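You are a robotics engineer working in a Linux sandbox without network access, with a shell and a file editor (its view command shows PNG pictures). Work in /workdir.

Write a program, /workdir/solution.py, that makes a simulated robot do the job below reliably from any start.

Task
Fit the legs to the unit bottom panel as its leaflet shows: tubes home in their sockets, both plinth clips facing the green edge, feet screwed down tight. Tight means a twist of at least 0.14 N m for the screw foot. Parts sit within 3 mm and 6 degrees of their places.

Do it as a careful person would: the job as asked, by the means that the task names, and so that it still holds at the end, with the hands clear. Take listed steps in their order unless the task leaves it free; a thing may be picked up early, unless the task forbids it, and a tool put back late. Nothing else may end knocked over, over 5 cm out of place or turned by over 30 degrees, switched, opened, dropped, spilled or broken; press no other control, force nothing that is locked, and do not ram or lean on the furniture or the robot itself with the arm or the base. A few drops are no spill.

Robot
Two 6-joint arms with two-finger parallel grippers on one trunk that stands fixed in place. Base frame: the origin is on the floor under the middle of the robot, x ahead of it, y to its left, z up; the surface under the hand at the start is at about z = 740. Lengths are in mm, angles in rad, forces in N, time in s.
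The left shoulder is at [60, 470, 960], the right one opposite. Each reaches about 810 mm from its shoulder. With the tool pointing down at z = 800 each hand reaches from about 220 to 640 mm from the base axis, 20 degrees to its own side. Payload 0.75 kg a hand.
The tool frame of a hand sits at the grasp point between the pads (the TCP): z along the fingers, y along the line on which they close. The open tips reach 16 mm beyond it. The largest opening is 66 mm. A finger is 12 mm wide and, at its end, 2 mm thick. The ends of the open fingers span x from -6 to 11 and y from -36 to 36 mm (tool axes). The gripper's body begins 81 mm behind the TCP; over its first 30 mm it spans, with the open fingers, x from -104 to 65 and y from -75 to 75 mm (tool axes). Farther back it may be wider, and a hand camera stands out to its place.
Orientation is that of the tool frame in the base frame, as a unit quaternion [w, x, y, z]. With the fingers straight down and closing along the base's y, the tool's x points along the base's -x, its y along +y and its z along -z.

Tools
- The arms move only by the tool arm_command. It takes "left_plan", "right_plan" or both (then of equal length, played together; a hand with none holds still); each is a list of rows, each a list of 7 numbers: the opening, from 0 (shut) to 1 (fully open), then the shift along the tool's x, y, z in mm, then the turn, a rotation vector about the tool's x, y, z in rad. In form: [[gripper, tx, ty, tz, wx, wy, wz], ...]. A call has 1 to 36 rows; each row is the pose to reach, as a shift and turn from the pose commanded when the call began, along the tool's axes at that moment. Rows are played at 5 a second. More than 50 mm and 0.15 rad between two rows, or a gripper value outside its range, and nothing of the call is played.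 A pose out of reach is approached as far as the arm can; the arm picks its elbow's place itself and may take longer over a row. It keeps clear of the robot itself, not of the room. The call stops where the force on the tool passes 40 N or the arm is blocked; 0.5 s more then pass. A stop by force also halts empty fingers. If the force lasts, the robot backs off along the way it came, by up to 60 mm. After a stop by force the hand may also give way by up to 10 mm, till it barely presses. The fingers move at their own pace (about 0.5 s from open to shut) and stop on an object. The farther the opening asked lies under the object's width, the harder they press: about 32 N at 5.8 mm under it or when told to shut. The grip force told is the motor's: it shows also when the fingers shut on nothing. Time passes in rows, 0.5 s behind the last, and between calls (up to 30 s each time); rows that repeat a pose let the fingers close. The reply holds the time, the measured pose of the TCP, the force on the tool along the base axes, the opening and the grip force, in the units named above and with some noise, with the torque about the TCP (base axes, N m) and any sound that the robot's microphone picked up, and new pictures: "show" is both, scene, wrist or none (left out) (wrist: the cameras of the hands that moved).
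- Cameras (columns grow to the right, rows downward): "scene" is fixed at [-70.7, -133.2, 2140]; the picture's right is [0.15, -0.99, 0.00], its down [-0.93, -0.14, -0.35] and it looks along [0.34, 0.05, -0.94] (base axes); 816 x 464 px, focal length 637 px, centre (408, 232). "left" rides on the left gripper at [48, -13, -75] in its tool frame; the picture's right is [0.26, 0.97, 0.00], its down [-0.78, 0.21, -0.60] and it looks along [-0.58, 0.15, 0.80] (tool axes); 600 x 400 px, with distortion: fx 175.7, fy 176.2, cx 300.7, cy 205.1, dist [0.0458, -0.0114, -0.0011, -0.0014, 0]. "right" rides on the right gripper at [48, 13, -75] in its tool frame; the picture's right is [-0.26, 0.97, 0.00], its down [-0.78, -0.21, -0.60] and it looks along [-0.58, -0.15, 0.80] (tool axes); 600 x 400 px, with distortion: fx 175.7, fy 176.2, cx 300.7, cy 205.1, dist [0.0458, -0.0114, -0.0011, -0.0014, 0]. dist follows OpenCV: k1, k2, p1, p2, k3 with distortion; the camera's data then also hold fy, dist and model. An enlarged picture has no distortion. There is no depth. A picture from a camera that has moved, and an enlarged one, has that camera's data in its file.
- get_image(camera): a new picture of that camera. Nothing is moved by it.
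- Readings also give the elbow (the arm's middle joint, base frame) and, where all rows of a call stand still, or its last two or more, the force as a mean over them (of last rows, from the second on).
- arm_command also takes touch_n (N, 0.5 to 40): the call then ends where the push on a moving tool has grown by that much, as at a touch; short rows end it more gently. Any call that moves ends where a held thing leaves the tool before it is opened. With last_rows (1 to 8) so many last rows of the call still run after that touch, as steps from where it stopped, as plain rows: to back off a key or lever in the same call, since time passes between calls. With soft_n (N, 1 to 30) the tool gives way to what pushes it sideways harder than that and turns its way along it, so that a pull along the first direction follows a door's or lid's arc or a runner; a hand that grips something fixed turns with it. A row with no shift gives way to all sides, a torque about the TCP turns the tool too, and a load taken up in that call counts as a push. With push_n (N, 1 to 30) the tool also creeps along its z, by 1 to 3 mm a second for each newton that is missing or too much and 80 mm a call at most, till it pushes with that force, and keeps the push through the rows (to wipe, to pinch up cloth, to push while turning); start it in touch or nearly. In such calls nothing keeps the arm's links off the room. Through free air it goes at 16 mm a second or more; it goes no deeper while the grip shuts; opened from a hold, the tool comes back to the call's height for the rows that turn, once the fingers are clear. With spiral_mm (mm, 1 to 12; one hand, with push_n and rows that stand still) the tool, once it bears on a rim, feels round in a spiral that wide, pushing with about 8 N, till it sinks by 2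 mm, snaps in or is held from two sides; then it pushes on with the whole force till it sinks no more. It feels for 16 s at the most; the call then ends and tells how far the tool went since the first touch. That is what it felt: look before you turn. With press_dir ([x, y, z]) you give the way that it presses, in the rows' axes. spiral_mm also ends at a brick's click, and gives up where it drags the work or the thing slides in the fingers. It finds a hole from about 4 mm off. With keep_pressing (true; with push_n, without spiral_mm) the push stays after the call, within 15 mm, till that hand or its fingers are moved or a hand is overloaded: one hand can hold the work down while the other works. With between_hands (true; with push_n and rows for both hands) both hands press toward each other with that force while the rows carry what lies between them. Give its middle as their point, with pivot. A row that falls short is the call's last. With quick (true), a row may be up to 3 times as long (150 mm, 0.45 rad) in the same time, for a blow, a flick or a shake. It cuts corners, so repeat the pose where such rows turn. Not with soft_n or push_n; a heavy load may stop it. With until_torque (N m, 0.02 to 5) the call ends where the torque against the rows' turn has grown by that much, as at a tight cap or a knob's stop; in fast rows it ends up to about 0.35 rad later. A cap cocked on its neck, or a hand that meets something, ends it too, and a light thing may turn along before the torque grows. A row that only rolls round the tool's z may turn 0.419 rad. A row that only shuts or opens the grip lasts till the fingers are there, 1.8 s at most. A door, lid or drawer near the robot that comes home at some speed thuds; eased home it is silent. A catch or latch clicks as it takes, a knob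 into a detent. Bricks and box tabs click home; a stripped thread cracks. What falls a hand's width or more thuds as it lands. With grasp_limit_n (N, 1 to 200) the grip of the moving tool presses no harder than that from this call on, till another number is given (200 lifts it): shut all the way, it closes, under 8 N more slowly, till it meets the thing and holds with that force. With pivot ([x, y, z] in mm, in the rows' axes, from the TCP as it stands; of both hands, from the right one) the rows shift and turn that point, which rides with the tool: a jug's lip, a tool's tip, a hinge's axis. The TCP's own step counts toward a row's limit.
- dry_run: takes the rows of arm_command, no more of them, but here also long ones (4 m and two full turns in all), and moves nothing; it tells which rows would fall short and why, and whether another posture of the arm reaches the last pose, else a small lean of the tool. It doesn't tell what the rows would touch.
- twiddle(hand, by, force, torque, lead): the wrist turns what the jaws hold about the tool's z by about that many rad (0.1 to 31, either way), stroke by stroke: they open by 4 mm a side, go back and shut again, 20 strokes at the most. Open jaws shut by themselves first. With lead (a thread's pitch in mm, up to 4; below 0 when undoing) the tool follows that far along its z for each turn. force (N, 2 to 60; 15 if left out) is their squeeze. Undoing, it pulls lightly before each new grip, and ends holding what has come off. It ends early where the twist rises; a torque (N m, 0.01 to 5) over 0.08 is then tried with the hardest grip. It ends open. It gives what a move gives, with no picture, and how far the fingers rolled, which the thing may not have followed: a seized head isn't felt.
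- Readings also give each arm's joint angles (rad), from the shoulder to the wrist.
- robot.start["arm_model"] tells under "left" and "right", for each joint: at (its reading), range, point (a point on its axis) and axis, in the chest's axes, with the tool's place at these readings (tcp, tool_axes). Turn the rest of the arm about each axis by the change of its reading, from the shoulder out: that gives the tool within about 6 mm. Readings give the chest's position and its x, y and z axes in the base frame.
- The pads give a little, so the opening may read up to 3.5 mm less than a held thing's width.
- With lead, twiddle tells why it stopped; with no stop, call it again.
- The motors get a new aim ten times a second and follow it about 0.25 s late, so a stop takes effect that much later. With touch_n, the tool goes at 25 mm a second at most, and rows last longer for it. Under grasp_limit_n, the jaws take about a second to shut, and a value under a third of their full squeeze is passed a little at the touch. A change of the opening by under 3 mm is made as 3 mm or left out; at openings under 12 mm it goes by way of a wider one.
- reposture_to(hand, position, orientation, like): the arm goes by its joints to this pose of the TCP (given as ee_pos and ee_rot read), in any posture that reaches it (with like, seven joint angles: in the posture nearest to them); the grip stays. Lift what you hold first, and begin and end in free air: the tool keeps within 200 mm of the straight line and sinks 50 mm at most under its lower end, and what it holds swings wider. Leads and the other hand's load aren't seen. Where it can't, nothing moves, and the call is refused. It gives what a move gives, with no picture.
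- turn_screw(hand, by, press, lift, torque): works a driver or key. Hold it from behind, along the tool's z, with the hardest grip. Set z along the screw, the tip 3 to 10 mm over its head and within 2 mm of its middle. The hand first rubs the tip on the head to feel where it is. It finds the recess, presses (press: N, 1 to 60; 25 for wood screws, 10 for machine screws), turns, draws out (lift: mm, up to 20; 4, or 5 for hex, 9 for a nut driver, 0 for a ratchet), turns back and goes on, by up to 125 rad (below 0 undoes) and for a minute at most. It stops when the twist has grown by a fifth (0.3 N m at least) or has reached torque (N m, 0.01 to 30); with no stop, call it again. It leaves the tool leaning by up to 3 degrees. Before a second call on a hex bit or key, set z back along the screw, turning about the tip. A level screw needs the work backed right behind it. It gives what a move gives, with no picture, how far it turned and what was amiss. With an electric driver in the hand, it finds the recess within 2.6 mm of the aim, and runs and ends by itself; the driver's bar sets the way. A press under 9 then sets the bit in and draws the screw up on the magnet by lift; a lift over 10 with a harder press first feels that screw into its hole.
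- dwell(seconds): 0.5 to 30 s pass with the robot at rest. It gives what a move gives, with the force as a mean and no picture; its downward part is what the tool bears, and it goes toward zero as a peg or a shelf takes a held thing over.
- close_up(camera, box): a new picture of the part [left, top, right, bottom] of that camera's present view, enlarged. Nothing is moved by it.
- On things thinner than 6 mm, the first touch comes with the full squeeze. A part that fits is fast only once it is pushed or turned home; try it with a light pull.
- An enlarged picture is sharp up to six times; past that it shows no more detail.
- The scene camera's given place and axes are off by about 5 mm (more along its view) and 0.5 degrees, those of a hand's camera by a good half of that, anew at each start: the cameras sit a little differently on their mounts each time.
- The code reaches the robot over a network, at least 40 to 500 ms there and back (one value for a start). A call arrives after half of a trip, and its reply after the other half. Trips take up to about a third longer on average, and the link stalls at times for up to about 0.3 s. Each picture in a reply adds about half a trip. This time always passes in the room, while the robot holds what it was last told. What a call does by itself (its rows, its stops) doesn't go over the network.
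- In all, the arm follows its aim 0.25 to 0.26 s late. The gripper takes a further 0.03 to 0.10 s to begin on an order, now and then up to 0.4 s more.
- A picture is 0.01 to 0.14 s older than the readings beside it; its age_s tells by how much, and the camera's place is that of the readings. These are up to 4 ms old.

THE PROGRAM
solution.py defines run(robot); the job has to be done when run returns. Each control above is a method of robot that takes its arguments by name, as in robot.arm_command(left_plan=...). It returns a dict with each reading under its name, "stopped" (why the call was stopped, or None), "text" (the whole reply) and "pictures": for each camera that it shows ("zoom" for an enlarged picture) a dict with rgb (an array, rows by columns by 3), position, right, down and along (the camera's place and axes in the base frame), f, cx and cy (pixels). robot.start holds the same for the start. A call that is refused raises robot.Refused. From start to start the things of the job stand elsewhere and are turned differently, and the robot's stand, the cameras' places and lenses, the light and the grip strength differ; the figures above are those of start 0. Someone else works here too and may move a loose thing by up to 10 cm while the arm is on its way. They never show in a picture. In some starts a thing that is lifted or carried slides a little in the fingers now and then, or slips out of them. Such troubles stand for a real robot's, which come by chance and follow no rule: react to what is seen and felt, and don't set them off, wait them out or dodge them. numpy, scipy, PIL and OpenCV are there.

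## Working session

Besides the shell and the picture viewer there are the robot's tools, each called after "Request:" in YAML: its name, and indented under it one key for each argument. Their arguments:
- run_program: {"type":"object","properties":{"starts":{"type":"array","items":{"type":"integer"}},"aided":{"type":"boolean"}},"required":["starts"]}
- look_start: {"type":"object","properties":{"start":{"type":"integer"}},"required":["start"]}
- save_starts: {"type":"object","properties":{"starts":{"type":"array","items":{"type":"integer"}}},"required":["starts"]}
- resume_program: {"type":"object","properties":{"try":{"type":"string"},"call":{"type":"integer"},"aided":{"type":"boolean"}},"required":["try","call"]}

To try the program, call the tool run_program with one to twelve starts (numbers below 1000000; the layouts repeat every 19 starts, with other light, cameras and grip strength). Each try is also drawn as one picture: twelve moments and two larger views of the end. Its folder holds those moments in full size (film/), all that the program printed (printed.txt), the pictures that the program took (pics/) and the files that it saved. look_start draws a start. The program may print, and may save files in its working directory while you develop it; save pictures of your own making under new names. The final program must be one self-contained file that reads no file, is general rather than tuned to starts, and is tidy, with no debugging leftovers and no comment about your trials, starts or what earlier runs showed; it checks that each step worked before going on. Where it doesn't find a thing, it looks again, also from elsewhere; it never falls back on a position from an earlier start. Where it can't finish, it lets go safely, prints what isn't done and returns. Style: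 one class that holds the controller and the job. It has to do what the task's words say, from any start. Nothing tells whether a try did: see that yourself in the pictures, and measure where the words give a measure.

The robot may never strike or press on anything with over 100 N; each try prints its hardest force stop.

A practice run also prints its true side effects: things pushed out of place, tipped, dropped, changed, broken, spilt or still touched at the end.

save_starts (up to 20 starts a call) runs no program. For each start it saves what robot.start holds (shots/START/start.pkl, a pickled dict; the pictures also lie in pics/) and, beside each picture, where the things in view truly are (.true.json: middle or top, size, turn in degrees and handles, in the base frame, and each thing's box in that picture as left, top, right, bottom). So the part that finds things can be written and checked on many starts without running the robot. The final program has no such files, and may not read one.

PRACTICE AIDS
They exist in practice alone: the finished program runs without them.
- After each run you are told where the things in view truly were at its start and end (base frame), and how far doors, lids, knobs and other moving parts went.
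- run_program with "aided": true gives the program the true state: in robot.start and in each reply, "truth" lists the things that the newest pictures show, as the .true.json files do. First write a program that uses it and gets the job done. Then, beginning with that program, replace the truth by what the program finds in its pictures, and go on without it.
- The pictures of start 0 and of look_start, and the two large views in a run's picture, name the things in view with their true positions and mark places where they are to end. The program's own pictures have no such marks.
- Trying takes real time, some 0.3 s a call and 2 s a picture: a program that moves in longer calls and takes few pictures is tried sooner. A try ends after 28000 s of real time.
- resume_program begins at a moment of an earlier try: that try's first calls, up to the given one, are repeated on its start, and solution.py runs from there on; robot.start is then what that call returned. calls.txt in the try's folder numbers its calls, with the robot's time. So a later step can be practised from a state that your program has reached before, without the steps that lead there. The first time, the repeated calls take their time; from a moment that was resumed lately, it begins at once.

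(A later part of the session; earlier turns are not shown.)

```bash
cd /workdir; ls; ls src work runs; wc -l src/*
```

```text
__pycache__
pics
runs
shots
solution.py
src
start0
work
runs:
002_start1
003_start0
003_start2
004_start0
004_start2
004_start6
005_start2
006_start0

src:
10_geometry.py
20_shapes.py
30_vision.py
40_arm.py
50_control.py

work:
a.png
a1.py
a2.py
a3.py
a4.py
a5.py
a6.py
a7.py
a8.py
a9.py
b.png
base.py
build.sh
cal.pkl
dev.py
devtail.py
e1.py
e2.py
e3.py
m0.png
m1.png
m2.png
m3.png
m4.png
mont.py
survey.py
vis0.py
  100 src/10_geometry.py
  148 src/20_shapes.py
  145 src/30_vision.py
   65 src/40_arm.py
  228 src/50_control.py
  686 total
```

```bash
cd /workdir; cat src/10_geometry.py src/20_shapes.py src/30_vision.py
```

```text
from types import SimpleNamespace as Record

import cv2
import numpy as np
from scipy.spatial import ConvexHull
from scipy.spatial.transform import Rotation

DEG = np.pi / 180
UP = np.array([0.0, 0.0, 1.0])


# ---------------------------------------------------------------- geometry

def pose(R=np.eye(3), p=(0, 0, 0)):
    T = np.eye(4)
    T[:3, :3], T[:3, 3] = R, p
    return T


def inverse(T):
    return pose(T[:3, :3].T, -T[:3, :3].T @ T[:3, 3])


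def rot(vector):
    return cv2.Rodrigues(np.asarray(vector, float))[0]


def rotvec(R):
    return Rotation.from_matrix(R).as_rotvec()


def shift(x=0.0, y=0.0, z=0.0):
    return pose(p=(x, y, z))


def upright(p, yaw=0.0):
    return pose(rot(UP * yaw), p)


def step(twist):
    """The pose for a shift and a rotation vector."""
    return pose(rot(twist[3:]), twist[:3])


def twist_of(T):
    return np.r_[T[:3, 3], rotvec(T[:3, :3])]


def moved(T, points):
    return np.asarray(points, float) @ T[:3, :3].T + T[:3, 3]


def adjoint(T):
    """Carries small twists from the frame T into the frame that T is given in."""
    R = T[:3, :3]
    return np.block([[R, np.cross(T[:3, 3], R.T).T], [np.zeros((3, 3)), R]])


def unit(v):
    return v / np.maximum(np.linalg.norm(v, axis=-1, keepdims=True), 1e-9)


def wrap(angle, period=2 * np.pi):
    return (angle + period / 2) % period - period / 2


def bearing(v):
    return np.arctan2(v[1], v[0])


def flat(angle):
    return np.array([np.cos(angle), np.sin(angle), 0.0])


def gap(a, b):
    """Level distance between two points."""
    return float(np.hypot(a[0] - b[0], a[1] - b[1]))


def attitude(heading, lean):
    """Tool axes with the jaws level and the fingers leaning from straight down toward a heading."""
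    return rot(UP * heading) @ rot([0, np.pi - lean, 0])


def orthonormal(M):
    u, _, vt = np.linalg.svd(np.asarray(M, float))
    return u @ vt


def between(A, B, share):
    """The pose that share of the way from A to B."""
    turn = rotvec(A[:3, :3].T @ B[:3, :3])
    return pose(A[:3, :3] @ rot(turn * share), A[:3, 3] + (B[:3, 3] - A[:3, 3]) * share)


def apart(A, B):
    """Distance and angle between two poses."""
    d = twist_of(inverse(A) @ B)
    return np.linalg.norm(d[:3]), np.linalg.norm(d[3:])


# ---------------------------------------------------------------- shapes of the parts

def polygon(radius, corners, middle=(0, 0)):
    a = np.arange(corners) * 2 * np.pi / corners
    return np.c_[np.cos(a), np.sin(a)] * radius + middle


def rectangle(x0, x1, y0, y1):
    return np.array([[x0, y0], [x1, y0], [x1, y1], [x0, y1]], float)


def sides(outline):
    """Outward normals and offsets of a convex outline that runs anticlockwise."""
    d = np.roll(outline, -1, 0) - outline
    n = unit(np.c_[d[:, 1], -d[:, 0]])
    return n, (n * outline).sum(1)


def prism(outline, z0, z1, top, side, mark=None, radius=None):
    """A convex upright solid with the tones of its faces; mark is (outline, tone) on its top."""
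    n, offset = sides(outline)
    normals = np.vstack([np.c_[n, np.zeros(len(n))], -UP, UP])
    middle = np.r_[outline.mean(0), (z0 + z1) / 2]
    return Record(outline=outline, z0=z0, z1=z1, top=top, side=side, mark=mark, radius=radius,
                  normals=normals, offsets=np.r_[offset, -z0, z1], middle=middle,
                  bound=np.hypot(np.linalg.norm(outline - middle[:2], axis=1).max(), (z1 - z0) / 2))


def cylinder(radius, z0, z1, top, side, mark=None, middle=(0, 0)):
    return prism(polygon(radius, 32, middle), z0, z1, top, side, mark, radius)


# A tone is what a face is expected to look like: (brightness, warmth of colour).
HOLE, BLACK, BLACK_TOP = (0.0, 0.0), (0.12, 0.0), (0.2, 0.0)
GREY, GREY_TOP = (0.27, 0.0), (0.52, 0.0)
WHITE, WHITE_TOP, GREEN = (0.66, 0.0), (1.0, 0.0), (0.4, 0.0)
WOOD = (0.55, 0.35)

TABLE_Z, BOARD_Z, PANEL_Z = 740.0, 749.0, 767.0
SOCKETS = np.array([[-75.0, 105.0], [-75.0, -105.0], [75.0, 105.0], [75.0, -105.0]])  # green edge first
COLLAR_TOP, SOCKET_FLOOR = 30.0, 8.0  # over the panel's face
TUBE_LENGTH, TUBE_RADIUS, HEX_LENGTH = 96.0, 17.0, 22.0
FOOT_HEIGHT, FOOT_RADIUS, STEM_LENGTH = 44.0, 26.0, 30.0
CLIP_HEIGHT, RING_HEIGHT, RING_RADIUS, PLATE_FACE = 32.0, 19.0, 21.5, 34.4


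def panel_shape():
    """Origin in the middle of the top face, x away from the green edge."""
    solids = [prism(rectangle(-125, 125, -150, 150), -18, 0, WHITE_TOP, (0.55, 0.2),
                    (rectangle(-126, -117, -150, 150), GREEN))]
    for x, y in SOCKETS:
        solids.append(prism(rectangle(x - 30, x + 30, y - 30, y + 30), 0, 8, BLACK_TOP, BLACK))
        solids.append(cylinder(23, 8, COLLAR_TOP, BLACK_TOP, BLACK, (polygon(17.5, 6, (x, y)), HOLE), (x, y)))
    return solids


def tube_shape(with_hex=True):
    """Origin at the hexagonal end, with a corner of it along x."""
    end = (prism(polygon(17, 6), 0, HEX_LENGTH, BLACK, BLACK) if with_hex
           else cylinder(16, 0, HEX_LENGTH, BLACK, BLACK))
    return [end, cylinder(TUBE_RADIUS, HEX_LENGTH, TUBE_LENGTH, BLACK_TOP, BLACK, (polygon(11, 32), HOLE))]


def foot_shape():
    """Origin at the end of the stem."""
    return [cylinder(9.5, 0, STEM_LENGTH, BLACK, BLACK),
            cylinder(FOOT_RADIUS, STEM_LENGTH, FOOT_HEIGHT, GREY_TOP, GREY)]


def clip_shape():
    """Origin under the middle of the ring, x from the plate toward the ring's mouth."""
    solids = [prism(rectangle(-PLATE_FACE, 3.3 - PLATE_FACE, -25, 25), 0, CLIP_HEIGHT, WHITE_TOP, WHITE),
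              prism(rectangle(3 - PLATE_FACE, -19, -7.6, 7.6), 0, RING_HEIGHT, WHITE_TOP, WHITE)]
    inner = np.linspace(48, 312, 14)
    outer = np.r_[39, inner[1:-1], 321]
    for k in range(13):
        piece = [flat(inner[k] * DEG) * 17.5, flat(outer[k] * DEG) * RING_RADIUS,
                 flat(outer[k + 1] * DEG) * RING_RADIUS, flat(inner[k + 1] * DEG) * 17.5]
        solids.append(prism(np.array(piece)[:, :2], 0, RING_HEIGHT, WHITE_TOP, WHITE))
    return solids


def finger_shape(side):
    """A hull round one finger, with the origin in its pad."""
    corners = np.array([[k * x, side * y, z] for k in (-1, 1) for x, y, z in
                        [(7.5, -0.5, 17), (7.5, 3, 17), (19, -0.5, -36), (19, 20, -32), (30, -0.5, -54),
                         (30, 27, -54), (30, -0.5, -85), (30, 27, -85)]])
    planes = np.unique(ConvexHull(corners).equations.round(5), axis=0)
    return [Record(normals=planes[:, :3], offsets=-planes[:, 3], top=BLACK, side=BLACK, mark=None,
                   middle=np.array([0, side * 12, -40.0]), bound=62)]


FINGERS = {side: finger_shape(side) for side in (-1, 1)}
PANEL, TUBE, ROUND_TUBE, FOOT, CLIP = panel_shape(), tube_shape(), tube_shape(False), foot_shape(), clip_shape()
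SEATED_TUBES = [[cylinder(TUBE_RADIUS, COLLAR_TOP, SOCKET_FLOOR + TUBE_LENGTH, BLACK_TOP, BLACK,
                          (polygon(11, 32, at), HOLE), at)] for at in SOCKETS]


def cast(things, eye, rays):
    """Distance, tone and number of the first of the (shape, pose) things that each ray meets."""
    depth = np.full(len(rays), np.inf)
    tone = np.tile(WOOD, (len(rays), 1))
    owner = np.full(len(rays), -1)
    for number, (shape, T) in enumerate(things):
        origin, d = moved(inverse(T), eye), rays @ T[:3, :3]
        for s in shape:
            to = s.middle - origin
            along = d @ to
            near = np.flatnonzero((to @ to - along ** 2 < s.bound ** 2) & (along > -s.bound))
            if not len(near):
                continue
            slope = d[near] @ s.normals.T
            t = (s.offsets - s.normals @ origin) / np.where(np.abs(slope) < 1e-9, 1e-9, slope)
            entering = np.where(slope <= -1e-9, t, -np.inf)
            first, face = entering.max(1), entering.argmax(1)
            hit = (first < np.where(slope > -1e-9, t, np.inf).min(1)) & (first > 0) & (first < depth[near])
            k, on_top = near[hit], face[hit] == len(s.normals) - 1
            depth[k], owner[k] = first[hit], number
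            tone[k] = np.where(on_top[:, None], s.top, s.side)
            if s.mark is not None:
                n, offset = sides(s.mark[0])
                spot = (origin + d[k] * depth[k, None])[:, :2]
                tone[k[on_top & (spot @ n.T < offset).all(1)]] = s.mark[1]
    return depth, tone, owner


def edge_points(shape, eye, spacing):
    """Points and directions along all creases, marks and contours of a shape seen from eye."""
    lines = []
    for s in shape:
        rings = [(s.outline, s.z0), (s.outline, s.z1)] + ([(s.mark[0], s.z1)] if s.mark is not None else [])
        for outline, z in rings:
            a = np.c_[outline, np.full(len(outline), z)]
            lines.append(np.stack([a, np.roll(a, -1, 0)], 1))
        posts = s.outline
        if s.radius:
            to = eye[:2] - s.middle[:2]
            half = np.arccos(min(1.0, s.radius / max(np.linalg.norm(to), 1e-6)))
            posts = np.array([s.middle[:2] + s.radius * flat(bearing(to) + k * half)[:2] for k in (-1, 1)])
        lines.append(np.stack([np.c_[posts, np.full(len(posts), z)] for z in (s.z0, s.z1)], 1))
    lines = np.concatenate(lines)
    d = lines[:, 1] - lines[:, 0]
    count = np.maximum(1, np.round(np.linalg.norm(d, axis=1) / spacing)).astype(int)
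    k = np.repeat(np.arange(len(lines)), count)
    share = (np.arange(len(k)) - np.repeat(np.cumsum(count) - count, count) + 0.5) / count[k]
    return lines[k, 0] + d[k] * share[:, None], unit(d[k])


# ---------------------------------------------------------------- pictures

def make_view(picture, T=None):
    """A picture with its lens, its pose, and its brightness and warmth as two channels."""
    rgb = picture["rgb"].astype(np.float32) / 255
    light = cv2.GaussianBlur(rgb.mean(2), (0, 0), 0.6)
    soft = cv2.GaussianBlur(rgb, (0, 0), 0.9)
    warmth = (soft[..., 0] - soft[..., 2]) / (soft[..., 0] + soft[..., 2] + 0.25)
    told = pose(orthonormal(np.array([picture[k] for k in ("right", "down", "along")]).T), picture["position"])
    return Record(rgb=rgb, tones=np.dstack([light, warmth]), told=told, T=told if T is None else T,
                  f=np.array([picture["f"], picture.get("fy", picture["f"])]),
                  centre=np.array([picture["cx"], picture["cy"]]), dist=picture.get("dist"),
                  size=np.array(rgb.shape[1::-1]), screens=[])


def project(view, points):
    """Pixels of points given in the base frame."""
    p = (points - view.T[:3, 3]) @ view.T[:3, :3]
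    xy = p[..., :2] / np.maximum(p[..., 2:], 1e-2)
    if view.dist is not None:
        k1, k2, p1, p2, k3 = view.dist
        x, y = xy[..., 0], xy[..., 1]
        r2 = np.minimum(x * x + y * y, 4.6)
        gain = 1 + r2 * (k1 + r2 * (k2 + r2 * k3))
        xy = np.stack([x * gain + 2 * p1 * x * y + p2 * (r2 + 2 * x * x),
                       y * gain + 2 * p2 * x * y + p1 * (r2 + 2 * y * y)], -1)
    return xy * view.f + view.centre - 0.5


def in_picture(view, pixels, margin=3):
    return ((pixels > margin) & (pixels < view.size - 1 - margin)).all(-1)


def sample(image, pixels):
    """The image's values at pixels, an array of shape (rows, columns, 2)."""
    pixels = np.clip(pixels, -1e4, 1e4).astype(np.float32)
    return cv2.remap(image, pixels, None, cv2.INTER_LINEAR, borderMode=cv2.BORDER_REPLICATE)


def visible_edges(view, shape, T, others=(), spacing=3.0):
    """The edges of a shape that show in a view: points (own frame), the directions across them
    and the step in tone that is expected along those directions."""
    eye = view.T[:3, 3]
    local, along = edge_points(shape, moved(inverse(T), eye), spacing)
    points, along = moved(T, local), along @ T[:3, :3].T
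    across = np.cross(along, unit(points - eye))
    keep = in_picture(view, project(view, points)) & (np.linalg.norm(across, axis=1) > 0.25)
    local, points, along, across = local[keep], points[keep], along[keep], unit(across[keep])
    count = len(points)
    rays = unit(np.vstack([points + 0.4 * across, points - 0.4 * across]) - eye)
    depth, tone, owner = cast([(shape, T), *others], eye, rays)
    distance = np.linalg.norm(points - eye, axis=1)
    nearer = np.where(depth[:count] < depth[count:], owner[:count], owner[count:])
    change = tone[:count] - tone[count:]
    keep = ((nearer == 0) | (owner[:count] == 0) | (owner[count:] == 0)) & (np.abs(change).sum(1) > 0.05)
    keep &= np.abs(np.minimum(depth[:count], depth[count:]) - distance) < 6
    keep &= cast(view.screens, eye, rays[:count])[0] > distance
    R = T[:3, :3]
    return Record(points=local[keep], along=along[keep] @ R, across=across[keep] @ R, change=change[keep])


def edge_frames(view, edges, T):
    """Pixels of the edge points, and the normals to the edges there."""
    points = moved(T, edges.points)
    pixels = project(view, points)
    along = unit(project(view, points + 0.2 * edges.along @ T[:3, :3].T) - pixels)
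    normal = np.c_[-along[:, 1], along[:, 0]]
    side = ((project(view, points + 0.2 * edges.across @ T[:3, :3].T) - pixels) * normal).sum(1)
    return pixels, normal * np.where(side < 0, -1, 1)[:, None]


def match_edges(view, edges, T, reach):
    """For each edge point the best step of tone within reach pixels: where it is, the normal, its strength."""
    pixels, normal = edge_frames(view, edges, T)
    offsets = np.arange(-reach - 1.5, reach + 1.6, 0.5)
    line = pixels[:, None] + normal[:, None] * offsets[:, None]
    along = np.c_[-normal[:, 1], normal[:, 0]][:, None]
    profile = sum(sample(view.tones, line + k * along) for k in (-1.5, 0, 1.5)) / 3
    slope = profile[:, 4:] - profile[:, :-4]
    response = (slope * unit(edges.change)[:, None]).sum(2)
    offsets = offsets[2:-2]
    peak = (response[:, 1:-1] >= response[:, :-2]) & (response[:, 1:-1] > response[:, 2:])
    strength = response[:, 1:-1] / (0.15 + np.minimum(profile[:, 5:-1, 0], profile[:, 1:-5, 0]))
    merit = np.where(peak, np.minimum(strength, 0.5) * (1 - 0.5 * (offsets[1:-1] / reach) ** 2), 0)
    best, rows = merit.argmax(1), np.arange(len(pixels))
    a, b, c = (response[rows, best + k] for k in range(3))
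    found = offsets[best + 1] + 0.25 * np.clip((c - a) / np.maximum(2 * b - a - c, 1e-6), -1, 1)
    strength = np.where(merit[rows, best] > 0, strength[rows, best], 0)
    return pixels + normal * found[:, None], normal, strength


def fit(views, shape, T, prior, others=(), reach=(8, 4, 2), spacing=3.0, start=None):
    """Fits a shape's edges to pictures. T is the expected pose and prior the covariance (or the six
    deviations) of a twist in its frame. Gives the pose, the pictures' information about such a twist,
    the number of edge points in view and the share of them that was found."""
    prior = np.asarray(prior, float)
    stiffness = np.linalg.inv(np.diag(prior ** 2) if prior.ndim == 1 else prior)
    now = T if start is None else start
    information, seen, share = np.zeros((6, 6)), 0, 0.0
    sharpest = max(view.f[0] for view in views)
    for pixels in reach:
        sets = []
        for view in views:
            edges = visible_edges(view, shape, now, others, spacing)
            if len(edges.points):
                own = max(2.0, round(pixels * view.f[0] / sharpest))
                sets.append((view, edges, own, *match_edges(view, edges, now, own)))
        if not sets:
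            return Record(T=T, information=np.zeros((6, 6)), seen=0, share=0.0)
        for narrowing in (1.0, 0.6, 0.4, 0.3):
            information, pull, found, wanted = np.zeros((6, 6)), np.zeros(6), 0.0, 0.0
            for view, edges, own, target, normal, strength in sets:
                at = project(view, moved(now, edges.points))
                miss = ((target - at) * normal).sum(1)
                J = np.stack([((project(view, moved(now @ step(d), edges.points)) - at) * normal).sum(1) / d.sum()
                              for d in np.diag([0.02] * 3 + [2e-4] * 3)], 1)
                width = max(0.7, own * narrowing)
                trust = np.minimum(1, np.linalg.norm(edges.change, axis=1) / 0.25)
                weight = trust * np.clip(strength / 0.15, 0, 1) ** 2 / (1 + (miss / width) ** 2) ** 2
                weight /= (0.8 + 0.2 * own) ** 2
                information += J.T @ (J * weight[:, None])
                pull += J.T @ (weight * miss)
                found += (trust * ((strength > 0.06) & (np.abs(miss) < 1.5))).sum()
                wanted += trust.sum()
            now = now @ step(np.linalg.solve(information + stiffness, pull - stiffness @ twist_of(inverse(T) @ now)))
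            seen, share = wanted, found / wanted
    return Record(T=now, information=information, seen=seen, share=share)


def agreement(view, edges, poses, blur):
    """How well the edges agree with a picture at each of many poses, from 0 to 1; blur in pixels."""
    if not len(edges.points):
        return np.zeros(len(poses))
    tones = cv2.GaussianBlur(view.tones, (0, 0), blur)
    poses = np.asarray(poses)
    R, p = poses[:, :3, :3].transpose(0, 2, 1), poses[:, None, :3, 3]
    points = edges.points @ R + p
    pixels = project(view, points)
    normal = unit(project(view, points + 0.2 * edges.across @ R) - pixels) * (1 + blur)
    a, b = sample(tones, pixels + normal), sample(tones, pixels - normal)
    strength = ((a - b) * unit(edges.change)).sum(2) / (0.15 + np.minimum(a[..., 0], b[..., 0]))
    trust = np.minimum(1, np.linalg.norm(edges.change, axis=1) / 0.25)
    return (np.tanh(strength / 0.5) * in_picture(view, pixels)) @ trust / trust.sum()
```

```bash
cd /workdir; cat src/40_arm.py src/50_control.py work/devtail.py work/build.sh work/dev.py work/e3.py
```

```text
# ---------------------------------------------------------------- an arm's kinematics

MOVING_JOINTS = [0, 1, 3, 4, 5, 6]
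STIFFNESS = np.array([80.0, 80.0, 80.0, 20.0, 20.0, 10.0])  # N m / rad
FRICTION = np.array([0.004, 0.009, 0.008, 0.003, 0.004, 0.006])  # half of each joint's dead band, rad


def make_arm(start, name):
    """An arm's lengths and limits. Its angles are counted as the right arm counts them."""
    model = start["arm_model"][name]
    points = np.array(model["point"])[MOVING_JOINTS]
    sign = np.where([1, 0, 0, 1, 0, 1], np.sign(model["axis"][0][2]), 1.0)
    at = np.array(model["at"])[MOVING_JOINTS] * sign
    upper = points[2] - points[1]
    arm = Record(name=name, sign=sign, shoulder=points[1] + start["chest position"],
                 upper=np.linalg.norm(upper), bend=np.arctan2(upper @ flat(at[0]), upper[2]) - at[1],
                 fore=np.linalg.norm(points[4] - points[2]), hand=np.linalg.norm(model["tcp"] - points[4]),
                 limits=np.sort(np.array(model["range"])[MOVING_JOINTS] * sign[:, None], 1), q=at)
    arm.mount = inverse(chain(arm, at)[0]) @ make_view(start["pictures"][name]).told
    return arm


def chain(arm, q):
    """The tool's pose at these angles, and a point on each joint's axis with that axis."""
    R1 = rot(UP * q[0])
    elbow = arm.shoulder + arm.upper * R1 @ [np.sin(q[1] + arm.bend), 0, np.cos(q[1] + arm.bend)]
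    R4 = R1 @ rot([0, q[1] + q[2], 0]) @ rot(UP * q[3])
    wrist = elbow + arm.fore * R4[:, 2]
    R6 = R4 @ rot([0, q[4], 0]) @ rot(UP * q[5])
    return (pose(R6, wrist + arm.hand * R6[:, 2]), np.array([arm.shoulder, arm.shoulder, elbow, wrist, wrist, wrist]),
            np.array([UP, R1[:, 1], R1[:, 1], R4[:, 2], R4[:, 1], R6[:, 2]]))


def jacobian(arm, q, point):
    _, points, axes = chain(arm, q)
    return np.vstack([np.cross(axes, point - points).T, axes.T])


def angles_for(arm, T):
    """Joint angles for one or many tool poses, and the reach that is left over (mm)."""
    R = T[..., :3, :3]
    w = T[..., :3, 3] - arm.hand * R[..., 2] - arm.shoulder
    q1, span = np.arctan2(w[..., 1], w[..., 0]), np.linalg.norm(w, axis=-1)
    d = np.clip(span, 20, arm.upper + arm.fore - 0.01)
    rise = np.arctan2(np.hypot(w[..., 0], w[..., 1]), w[..., 2])
    upper = rise - np.arccos((arm.upper ** 2 + d ** 2 - arm.fore ** 2) / (2 * arm.upper * d))
    fore = rise + np.arccos((arm.fore ** 2 + d ** 2 - arm.upper ** 2) / (2 * arm.fore * d))
    c, s, cf, sf = np.cos(q1), np.sin(q1), np.cos(fore), np.sin(fore)
    rows = np.stack([np.stack([c * cf, s * cf, -sf], -1), np.stack([-s, c, 0 * c], -1),
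                     np.stack([c * sf, s * sf, cf], -1)], -2)
    W = rows @ R
    q = [q1, upper - arm.bend, fore - upper + arm.bend, np.arctan2(W[..., 1, 2], W[..., 0, 2]),
         np.arccos(np.clip(W[..., 2, 2], -1, 1)), np.arctan2(W[..., 2, 1], -W[..., 2, 0])]
    return np.stack(q, -1), arm.upper + arm.fore - span


def weight_torques(arm, q):
    """Roughly what the arm's own weight asks of each joint, in N m."""
    T, points, axes = chain(arm, q)
    masses = [(1.2, (points[1] + points[2]) / 2, 2), (1.2, (points[2] + points[4]) / 2, 3),
              (0.9, (points[4] + T[:3, 3]) / 2, 5)]
    return sum(kg * (np.cross(at - points, -0.0098 * UP) * axes).sum(1) * (np.arange(6) < carried)
               for kg, at, carried in masses)


class Trouble(Exception):
    """A step did not work out."""


class LegFitter:
    """Drives both arms and fits the legs.

    The motors' readings are a few degrees off, so a Kalman filter learns each arm's joint offsets and
    camera mount from every sight of the panel. All poses are true poses in the frame so found.
    """

    OFFSETS, MOUNT, SAG, LOCAL = slice(0, 6), slice(6, 12), slice(12, 18), slice(18, 24)
    SCENE, PANEL, RISE = slice(48, 54), slice(54, 57), 57
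    LOCAL_ERROR = np.array([0.6] * 3 + [0.003] * 3)

    def __init__(self, robot):
        self.robot = robot
        self.arms = [make_arm(robot.start, name) for name in ("left", "right")]
        for k, arm in enumerate(self.arms):
            arm.states = slice(24 * k, 24 * k + 24)
            arm.held, arm.grip, arm.lag, arm.way = None, 1.0, np.zeros(6), np.zeros(6)
            arm.sent = chain(arm, arm.q)[0]
        own = np.r_[0.015, 0.012, 0.012, 0.03, 0.03, 0.03, [2.5] * 3, [0.005] * 3,
                    1e-5, 0.001, 0.002, 0.003, 0.003, 1e-5, self.LOCAL_ERROR]
        self.state = np.zeros(58)
        self.doubt = np.diag(np.r_[own, own, 5, 5, 10, [0.01] * 3, 30, 30, 0.2, 3] ** 2)
        self.panel, self.fitted, self.sounds = None, [], []
        self.note(robot.start)

    # ------------------------------------------------------------ where the hands truly are

    def note(self, reply):
        """Takes in the readings of a reply."""
        self.reply = reply
        for arm in self.arms:
            q = np.array(reply[arm.name + "_joint angles"])[MOVING_JOINTS] * arm.sign
            before, now = chain(arm, arm.q)[0], chain(arm, q)[0]
            J = jacobian(arm, q, now[:3, 3])[:3]
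            arm.q = q + J.T @ np.linalg.solve(J @ J.T + 5e4 * np.eye(3), reply[arm.name + "_ee_pos"] - now[:3, 3])
            arm.opening, arm.force = reply[arm.name + "_opening"], np.array(reply[arm.name + "_force"])
            arm.torque = np.array(reply[arm.name + "_wrist_torque"])
            distance, angle = apart(before, now)
            kept = np.exp(-distance / 150 - angle / 0.8)
            k = np.arange(58)[arm.states][self.LOCAL]
            self.state[k] *= kept
            self.doubt[k] *= kept
            self.doubt[:, k] *= kept
            self.doubt[k, k] += (1 - kept ** 2) * self.LOCAL_ERROR ** 2

    def tool(self, arm, q=None):
        q, own = arm.q if q is None else q, self.state[arm.states]
        true_angles = q + own[self.OFFSETS] + own[self.SAG] * weight_torques(arm, q)
        return shift(z=self.state[self.RISE]) @ chain(arm, true_angles)[0] @ step(own[self.LOCAL])

    def mount(self, arm):
        return arm.mount @ step(self.state[arm.states][self.MOUNT])

    def motor_angles(self, arm, T):
        """The readings at which the tool truly has the pose T."""
        own = self.state[arm.states]
        q, _ = angles_for(arm, shift(z=-self.state[self.RISE]) @ T @ inverse(step(own[self.LOCAL])))
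        return q - own[self.OFFSETS] - own[self.SAG] * weight_torques(arm, q)

    def in_hand(self, arm):
        """The held part's pose in the tool frame. It is kept relative to the camera that saw it."""
        return self.mount(arm) @ arm.held.from_camera

    # ------------------------------------------------------------ pictures

    def view_of(self, picture, arm=None):
        view = make_view(picture)
        view.arm = arm
        if arm is not None:
            view.q, view.opening = angles_for(arm, view.told @ inverse(arm.mount))[0], arm.opening
        return self.placed(view)

    def placed(self, view):
        """Gives a view the camera pose that is now believed."""
        if view.arm is None:
            view.T = shift(z=self.state[self.RISE]) @ view.told @ step(self.state[self.SCENE])
        else:
            tool = self.tool(view.arm, view.q)
            view.T = tool @ self.mount(view.arm)
            view.screens = [(FINGERS[k], tool @ shift(y=k * view.opening / 2)) for k in (-1, 1)]
        return view

    def picture(self, arm=None):
        """A new view from an arm's camera, or from the scene camera."""
        name = arm.name if arm else "scene"
        return self.view_of(self.robot.get_image(camera=name)["pictures"][name], arm)

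    def close_up(self, view, points):
        """An enlarged view of these points, or None where they are out of the picture."""
        pixels = project(view, np.asarray(points))
        low, high = np.maximum(pixels.min(0) - 4, 0), np.minimum(pixels.max(0) + 4, view.size)
        if (high - low).min() < 8:
            return None
        box = [int(v) for v in (*low, *high)]
        reply = self.robot.close_up(camera=view.arm.name if view.arm else "scene", box=box)
        return self.view_of(reply["pictures"]["zoom"], view.arm)

    def panel_influence(self, view):
        """How each state shifts the panel, as a twist in its own frame, in this view."""
        H = np.zeros((6, 58))
        H[2, self.RISE] = 1
        if view.arm is None:
            H[:, self.SCENE] = adjoint(view.T)
        else:
            J = jacobian(view.arm, view.q, np.zeros(3))
            H[:, view.arm.states] = np.hstack([J, adjoint(view.T), J * weight_torques(view.arm, view.q),
                                               adjoint(self.tool(view.arm, view.q))])
        H = -adjoint(inverse(self.panel)) @ H
        H[[0, 1, 5], self.PANEL] = np.eye(3)
        return H

    def assembly(self):
        """The panel with the tubes that are home in it, as one shape."""
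        return PANEL + [solid for k in self.fitted for solid in SEATED_TUBES[k]]

    def sight_panel(self, views, others=()):
        """Fits the panel in views from one place and corrects the filter. Tells whether it was seen."""
        H, shape = self.panel_influence(views[0]), self.assembly()
        spread = H @ self.doubt @ H.T + np.diag([0.1] * 3 + [3e-4] * 3) ** 2
        edges = visible_edges(views[0], shape, self.panel, others, 8.0)
        if len(edges.points) < 25:
            return False
        draws = np.random.default_rng(0).standard_normal((600, 6)) @ np.linalg.cholesky(spread).T
        guesses = [self.panel] + [self.panel @ step(d) for d in draws[:40]]
        pixels = np.array([project(views[0], moved(T, edges.points)) for T in guesses])
        unsure = np.median(np.linalg.norm(pixels - pixels[0], axis=2))
        starts = [self.panel]
        if unsure > 3:
            guesses += [self.panel @ step(1.3 * d) for d in draws]
            starts = [guesses[k] for k in np.argsort(-agreement(views[0], edges, guesses, min(unsure / 3, 3)))[:3]]
        fits = [fit(views[:1], shape, self.panel, spread, others, (8, 4, 2) if unsure > 3 else (5, 2), 4.0, T)
                for T in starts]
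        best = max(fits, key=lambda f: f.share)
        if len(views) > 1:
            best = fit(views, shape, self.panel, spread, others, (6, 3), 2.5, best.T)
        if best.share < 0.55 or best.seen < 40:
            return False
        change = self.doubt @ H.T @ np.linalg.solve(spread, twist_of(inverse(self.panel) @ best.T))
        gain = best.information @ np.linalg.inv(np.eye(6) + spread @ best.information)
        self.doubt -= self.doubt @ H.T @ gain @ H @ self.doubt
        self.doubt = (self.doubt + self.doubt.T) / 2
        self.state += change
        self.panel = self.panel @ upright([*change[self.PANEL][:2], 0], change[self.PANEL][2])
        for view in views:
            self.placed(view)
        return True

    # ------------------------------------------------------------ moving

    def play(self, arm, poses, grips=None, **options):
        """Sends commanded tool poses as rows, in as many calls as it takes."""
        grips = [arm.grip] * len(poses) if grips is None else grips
        longest = 3 if options.get("quick") else 1
        rows, last = [], arm.sent
        for T, grip in zip(poses, grips):
            distance, angle = apart(last, T)
            count = int(max(distance / 49, angle / 0.147) / longest) + 1
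            rows += [(between(last, T, (k + 1) / count), grip) for k in range(count)]
            last = T
        show = options.pop("show", None)
        while rows:
            count = len(rows) if len(rows) <= 36 else min(36, len(rows) // 2)
            if inverse(arm.sent)[:3, :3].ravel() @ rows[count - 1][0][:3, :3].T.ravel() < -0.5:
                count = max(1, count // 2)
            now, rows = rows[:count], rows[count:]
            plan = [[float(grip), *map(float, twist_of(inverse(arm.sent) @ T))] for T, grip in now]
            extra = {"show": show} if show and not rows else {}
            self.note(self.robot.arm_command(**{arm.name + "_plan": plan}, **options, **extra))
            arm.sent, arm.grip = now[-1]
            if self.reply["stopped"]:
                arm.sent = chain(arm, arm.q - self.droop(arm, arm.q))[0]
                return False
        return True

    def droop(self, arm, q):
        """Where in the middle of its dead band each joint rests, relative to its command."""
        return arm.lag + 0.0012 * weight_torques(arm, q) * [0, 1, 0, 0, 0, 0]

    def aim(self, arm, q, force=None):
        """The pose to command so that the motors come to rest at q, pressing with a force."""
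        command = q - self.droop(arm, q) + arm.way * FRICTION
        if force is not None:
            command = command + jacobian(arm, q, chain(arm, q)[0][:3, 3])[:3].T @ force / 1000 / STIFFNESS
        return chain(arm, command)[0]

    def move(self, arm, waypoints, grip=None, pace=1.0, hold=0, **options):
        """Takes the tool through true poses, allowing for friction. Tells whether it went unstopped."""
        last, q, poses = self.tool(arm), arm.q, []
        for T in waypoints:
            distance, angle = apart(last, T)
            count = int(max(distance / 44, angle / 0.13) / pace) + 1
            for k in range(count):
                before, q = q, self.motor_angles(arm, between(last, T, (k + 1) / count))
                arm.way = np.clip(arm.way + (q - before) / 0.002, -1, 1)
                poses.append(self.aim(arm, q))
            last = T
        poses += poses[-1:] * hold
        return self.play(arm, poses, None if grip is None else [grip] * len(poses), **options)

    def settle(self, arm, T, level=0.5, height=1.5, point=(0, 0, 0), tries=5):
        """Brings a point of the tool to within so many mm of where it is at the pose T."""
        for attempt in range(tries + 1):
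            now = self.tool(arm)
            miss = moved(T, point) - moved(now, point)
            if np.hypot(*miss[:2]) < level and abs(miss[2]) < height and apart(now, T)[1] < 0.015:
                return True
            if attempt == tries:
                return False
            error = self.motor_angles(arm, T) - arm.q
            way = np.where(np.abs(error) > [4e-4, 6e-4, 6e-4, 0.002, 0.001, 0.004], np.sign(error), 0)
            change = np.where(way != 0, error + (way - arm.way) * FRICTION * 0.8, 0)
            arm.way = np.where(way != 0, way, arm.way)
            self.play(arm, [chain(arm, angles_for(arm, arm.sent)[0] + change)[0]])

    def take_posture(self, arm, T):
        """Goes to a pose by the joints, which also makes the commanded pose known again."""
        q = self.motor_angles(arm, T)
        goal = chain(arm, q)[0]
        x, y, z, w = Rotation.from_matrix(goal[:3, :3]).as_quat()
        self.note(self.robot.reposture_to(hand=arm.name, position=goal[:3, 3].tolist(), orientation=[w, x, y, z],
                                          like=np.insert(q * arm.sign, 2, 0).tolist()))
        arm.sent, arm.way = goal, np.zeros(6)


import pickle, time, traceback
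np.set_printoptions(precision=1,suppress=True,linewidth=200)
_LOG=open('log.txt','w')
def log(*a):
    print(*a,file=_LOG); _LOG.flush()
class Rec:
    def __init__(s, robot):
        s.r = robot; s.start = robot.start; s.Refused = robot.Refused; s.log = [('start', {}, robot.start, None)]; s.job=None; s.truth=robot.start.get('truth')
    def __getattr__(s, n):
        f = getattr(s.r, n)
        def g(**k):
            snap=s.job and dict(sent=[a.sent.copy() for a in s.job.arms],state=s.job.state.copy(),panel=s.job.panel)
            r = f(**k); s.log.append((n, k, r, snap))
            if r.get('truth'): s.truth=r['truth']
            if r.get('stopped'): log('   #%d STOPPED'%(len(s.log)-1),r['stopped'])
            for key in r:
                if 'sound' in key or 'heard' in key: log('   #%d'%(len(s.log)-1),key,r[key])
            return r
        return g
    def save(s):
        pickle.dump(s.log, open('log.pkl', 'wb'))
def true_panel(things):
    t=[t for t in things if t['name']=='unit bottom panel'][0]
    return upright([*t['centre'][:2],PANEL_Z],(t['yaw']+90)*DEG)
def run(robot):
    rb=Rec(robot)
    try: experiment(rb)
    except Exception: log(traceback.format_exc()); print(traceback.format_exc()[-600:])
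    finally: rb.save()
#!/bin/bash
cd /workdir; cat src/[0-8]*.py work/devtail.py "$@" > solution.py; python3 -m py_compile solution.py
import glob, pickle, json, time, sys, os
import numpy as np
np.set_printoptions(precision=2,suppress=True,linewidth=200)
for _f in sorted(glob.glob('/workdir/src/[0-8]*.py')):
    exec(compile(open(_f).read(),_f,'exec'))
def load_pic(path):
    p=json.load(open(path[:-4]+'.json')); p['rgb']=cv2.imread(path)[:,:,::-1].copy(); return p
def draw(view,things,scale=1,others=(),im=None,col=(0,255,0),spacing=2.0):
    if im is None: im=cv2.resize((view.rgb[:,:,::-1]**0.7*255).astype(np.uint8),None,fx=scale,fy=scale,interpolation=cv2.INTER_CUBIC)
    for shape,T in things:
        e=visible_edges(view,shape,T,others,spacing)
        for u,v in project(view,moved(T,e.points)): cv2.circle(im,(int(((u+.5)*scale-.5)*16),int(((v+.5)*scale-.5)*16)),10,col,-1,cv2.LINE_AA,4)
    return im
def tile(ims,cols,out):
    h=max(i.shape[0] for i in ims); w=max(i.shape[1] for i in ims); rows=(len(ims)+cols-1)//cols
    M=np.zeros((rows*h,cols*w,3),np.uint8)
    for k,i in enumerate(ims):
        y,x=divmod(k,cols); M[y*h:y*h+i.shape[0],x*w:x*w+i.shape[1]]=i
    cv2.imwrite(out,M)
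def read_pose(r,h):
    w,x,y,z=r[h+'_ee_rot']; return pose(Rotation.from_quat([x,y,z,w]).as_matrix(),r[h+'_ee_pos'])
def true_panel(things):
    t=[t for t in things if t['name']=='unit bottom panel'][0]
    return upright([*t['centre'][:2],PANEL_Z],(t['yaw']+90)*DEG)
def experiment(rb):
    J=LegFitter(rb); rb.job=J; L,R=J.arms
    J.panel=true_panel(rb.start['truth'])@upright([5,-4,0],0.01); P=J.panel[:3,3]
    def rep(tag,a,T=None):
        qc=angles_for(a,a.sent)[0]
        log(tag,len(rb.log)-1,'t',J.reply['time_s'],'miss',None if T is None else (J.tool(a)[:3,3]-T[:3,3]),'lag',((a.q-qc)*1000).round(),'way',a.way,'tau',weight_torques(a,a.q)[1:5],'F',a.force,a.torque*10)
    J.take_posture(R,pose(attitude(0,0),[300,-480,1020])); rep('post',R)
    J.take_posture(L,pose(attitude(-1,-0.2),P+[-100,200,200])); rep('post',L); log(J.reply['text'][:200])
    for dx,dy,z,hd,t in [(-100,200,200,-60,-10),(-40,120,130,-90,0),(-60,100,130,0,0),(20,20,130,-45,40),(20,20,110,-85,40),(20,20,130,-5,40),(-100,300,200,-20,0)]:
        T=pose(attitude(hd*DEG,t*DEG),P+[dx,dy,z]); J.move(L,[T]); rep('move',L,T)
        v=J.picture(L); p0=J.tool(L); t0=time.time(); ok=J.sight_panel([v]); log('  sight',ok,round(time.time()-t0,2),twist_of(inverse(p0)@J.tool(L))*[1,1,1,57,57,57],J.panel[:3,3])
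        for k in range(5):
            if J.settle(L,T,tries=1): rep('  ok',L,T); break
            rep('  settle',L,T)
    for hd,t,dx,dy in ((-45,40,0,0),(-50,0,-60,40)):
        T=pose(attitude(hd*DEG,t*DEG),P+[dx,dy,130]); J.move(L,[T],grip=0)
        T=pose(attitude(hd*DEG,t*DEG),P+[dx,dy,25]); J.move(L,[T]); S=L.sent
        for d in (10,20,30,40,55,70,40,20,0):
            ok=J.play(L,[shift(z=-d)@S]*2); rep('press %d'%d,L,T)
            if not ok: break
        if t==0:
            J.note(rb.arm_command(left_plan=[[0,0,0,0,0,0,0]]*12,push_n=15)); rep('push_n',L,T); log(J.reply['text'][-400:])
            J.note(rb.arm_command(left_plan=[[0,0,0,0,0,0,0]]*2)); rep('after',L,T)
        J.move(L,[shift(z=100)@T]); rep('up',L,shift(z=100)@T)
```

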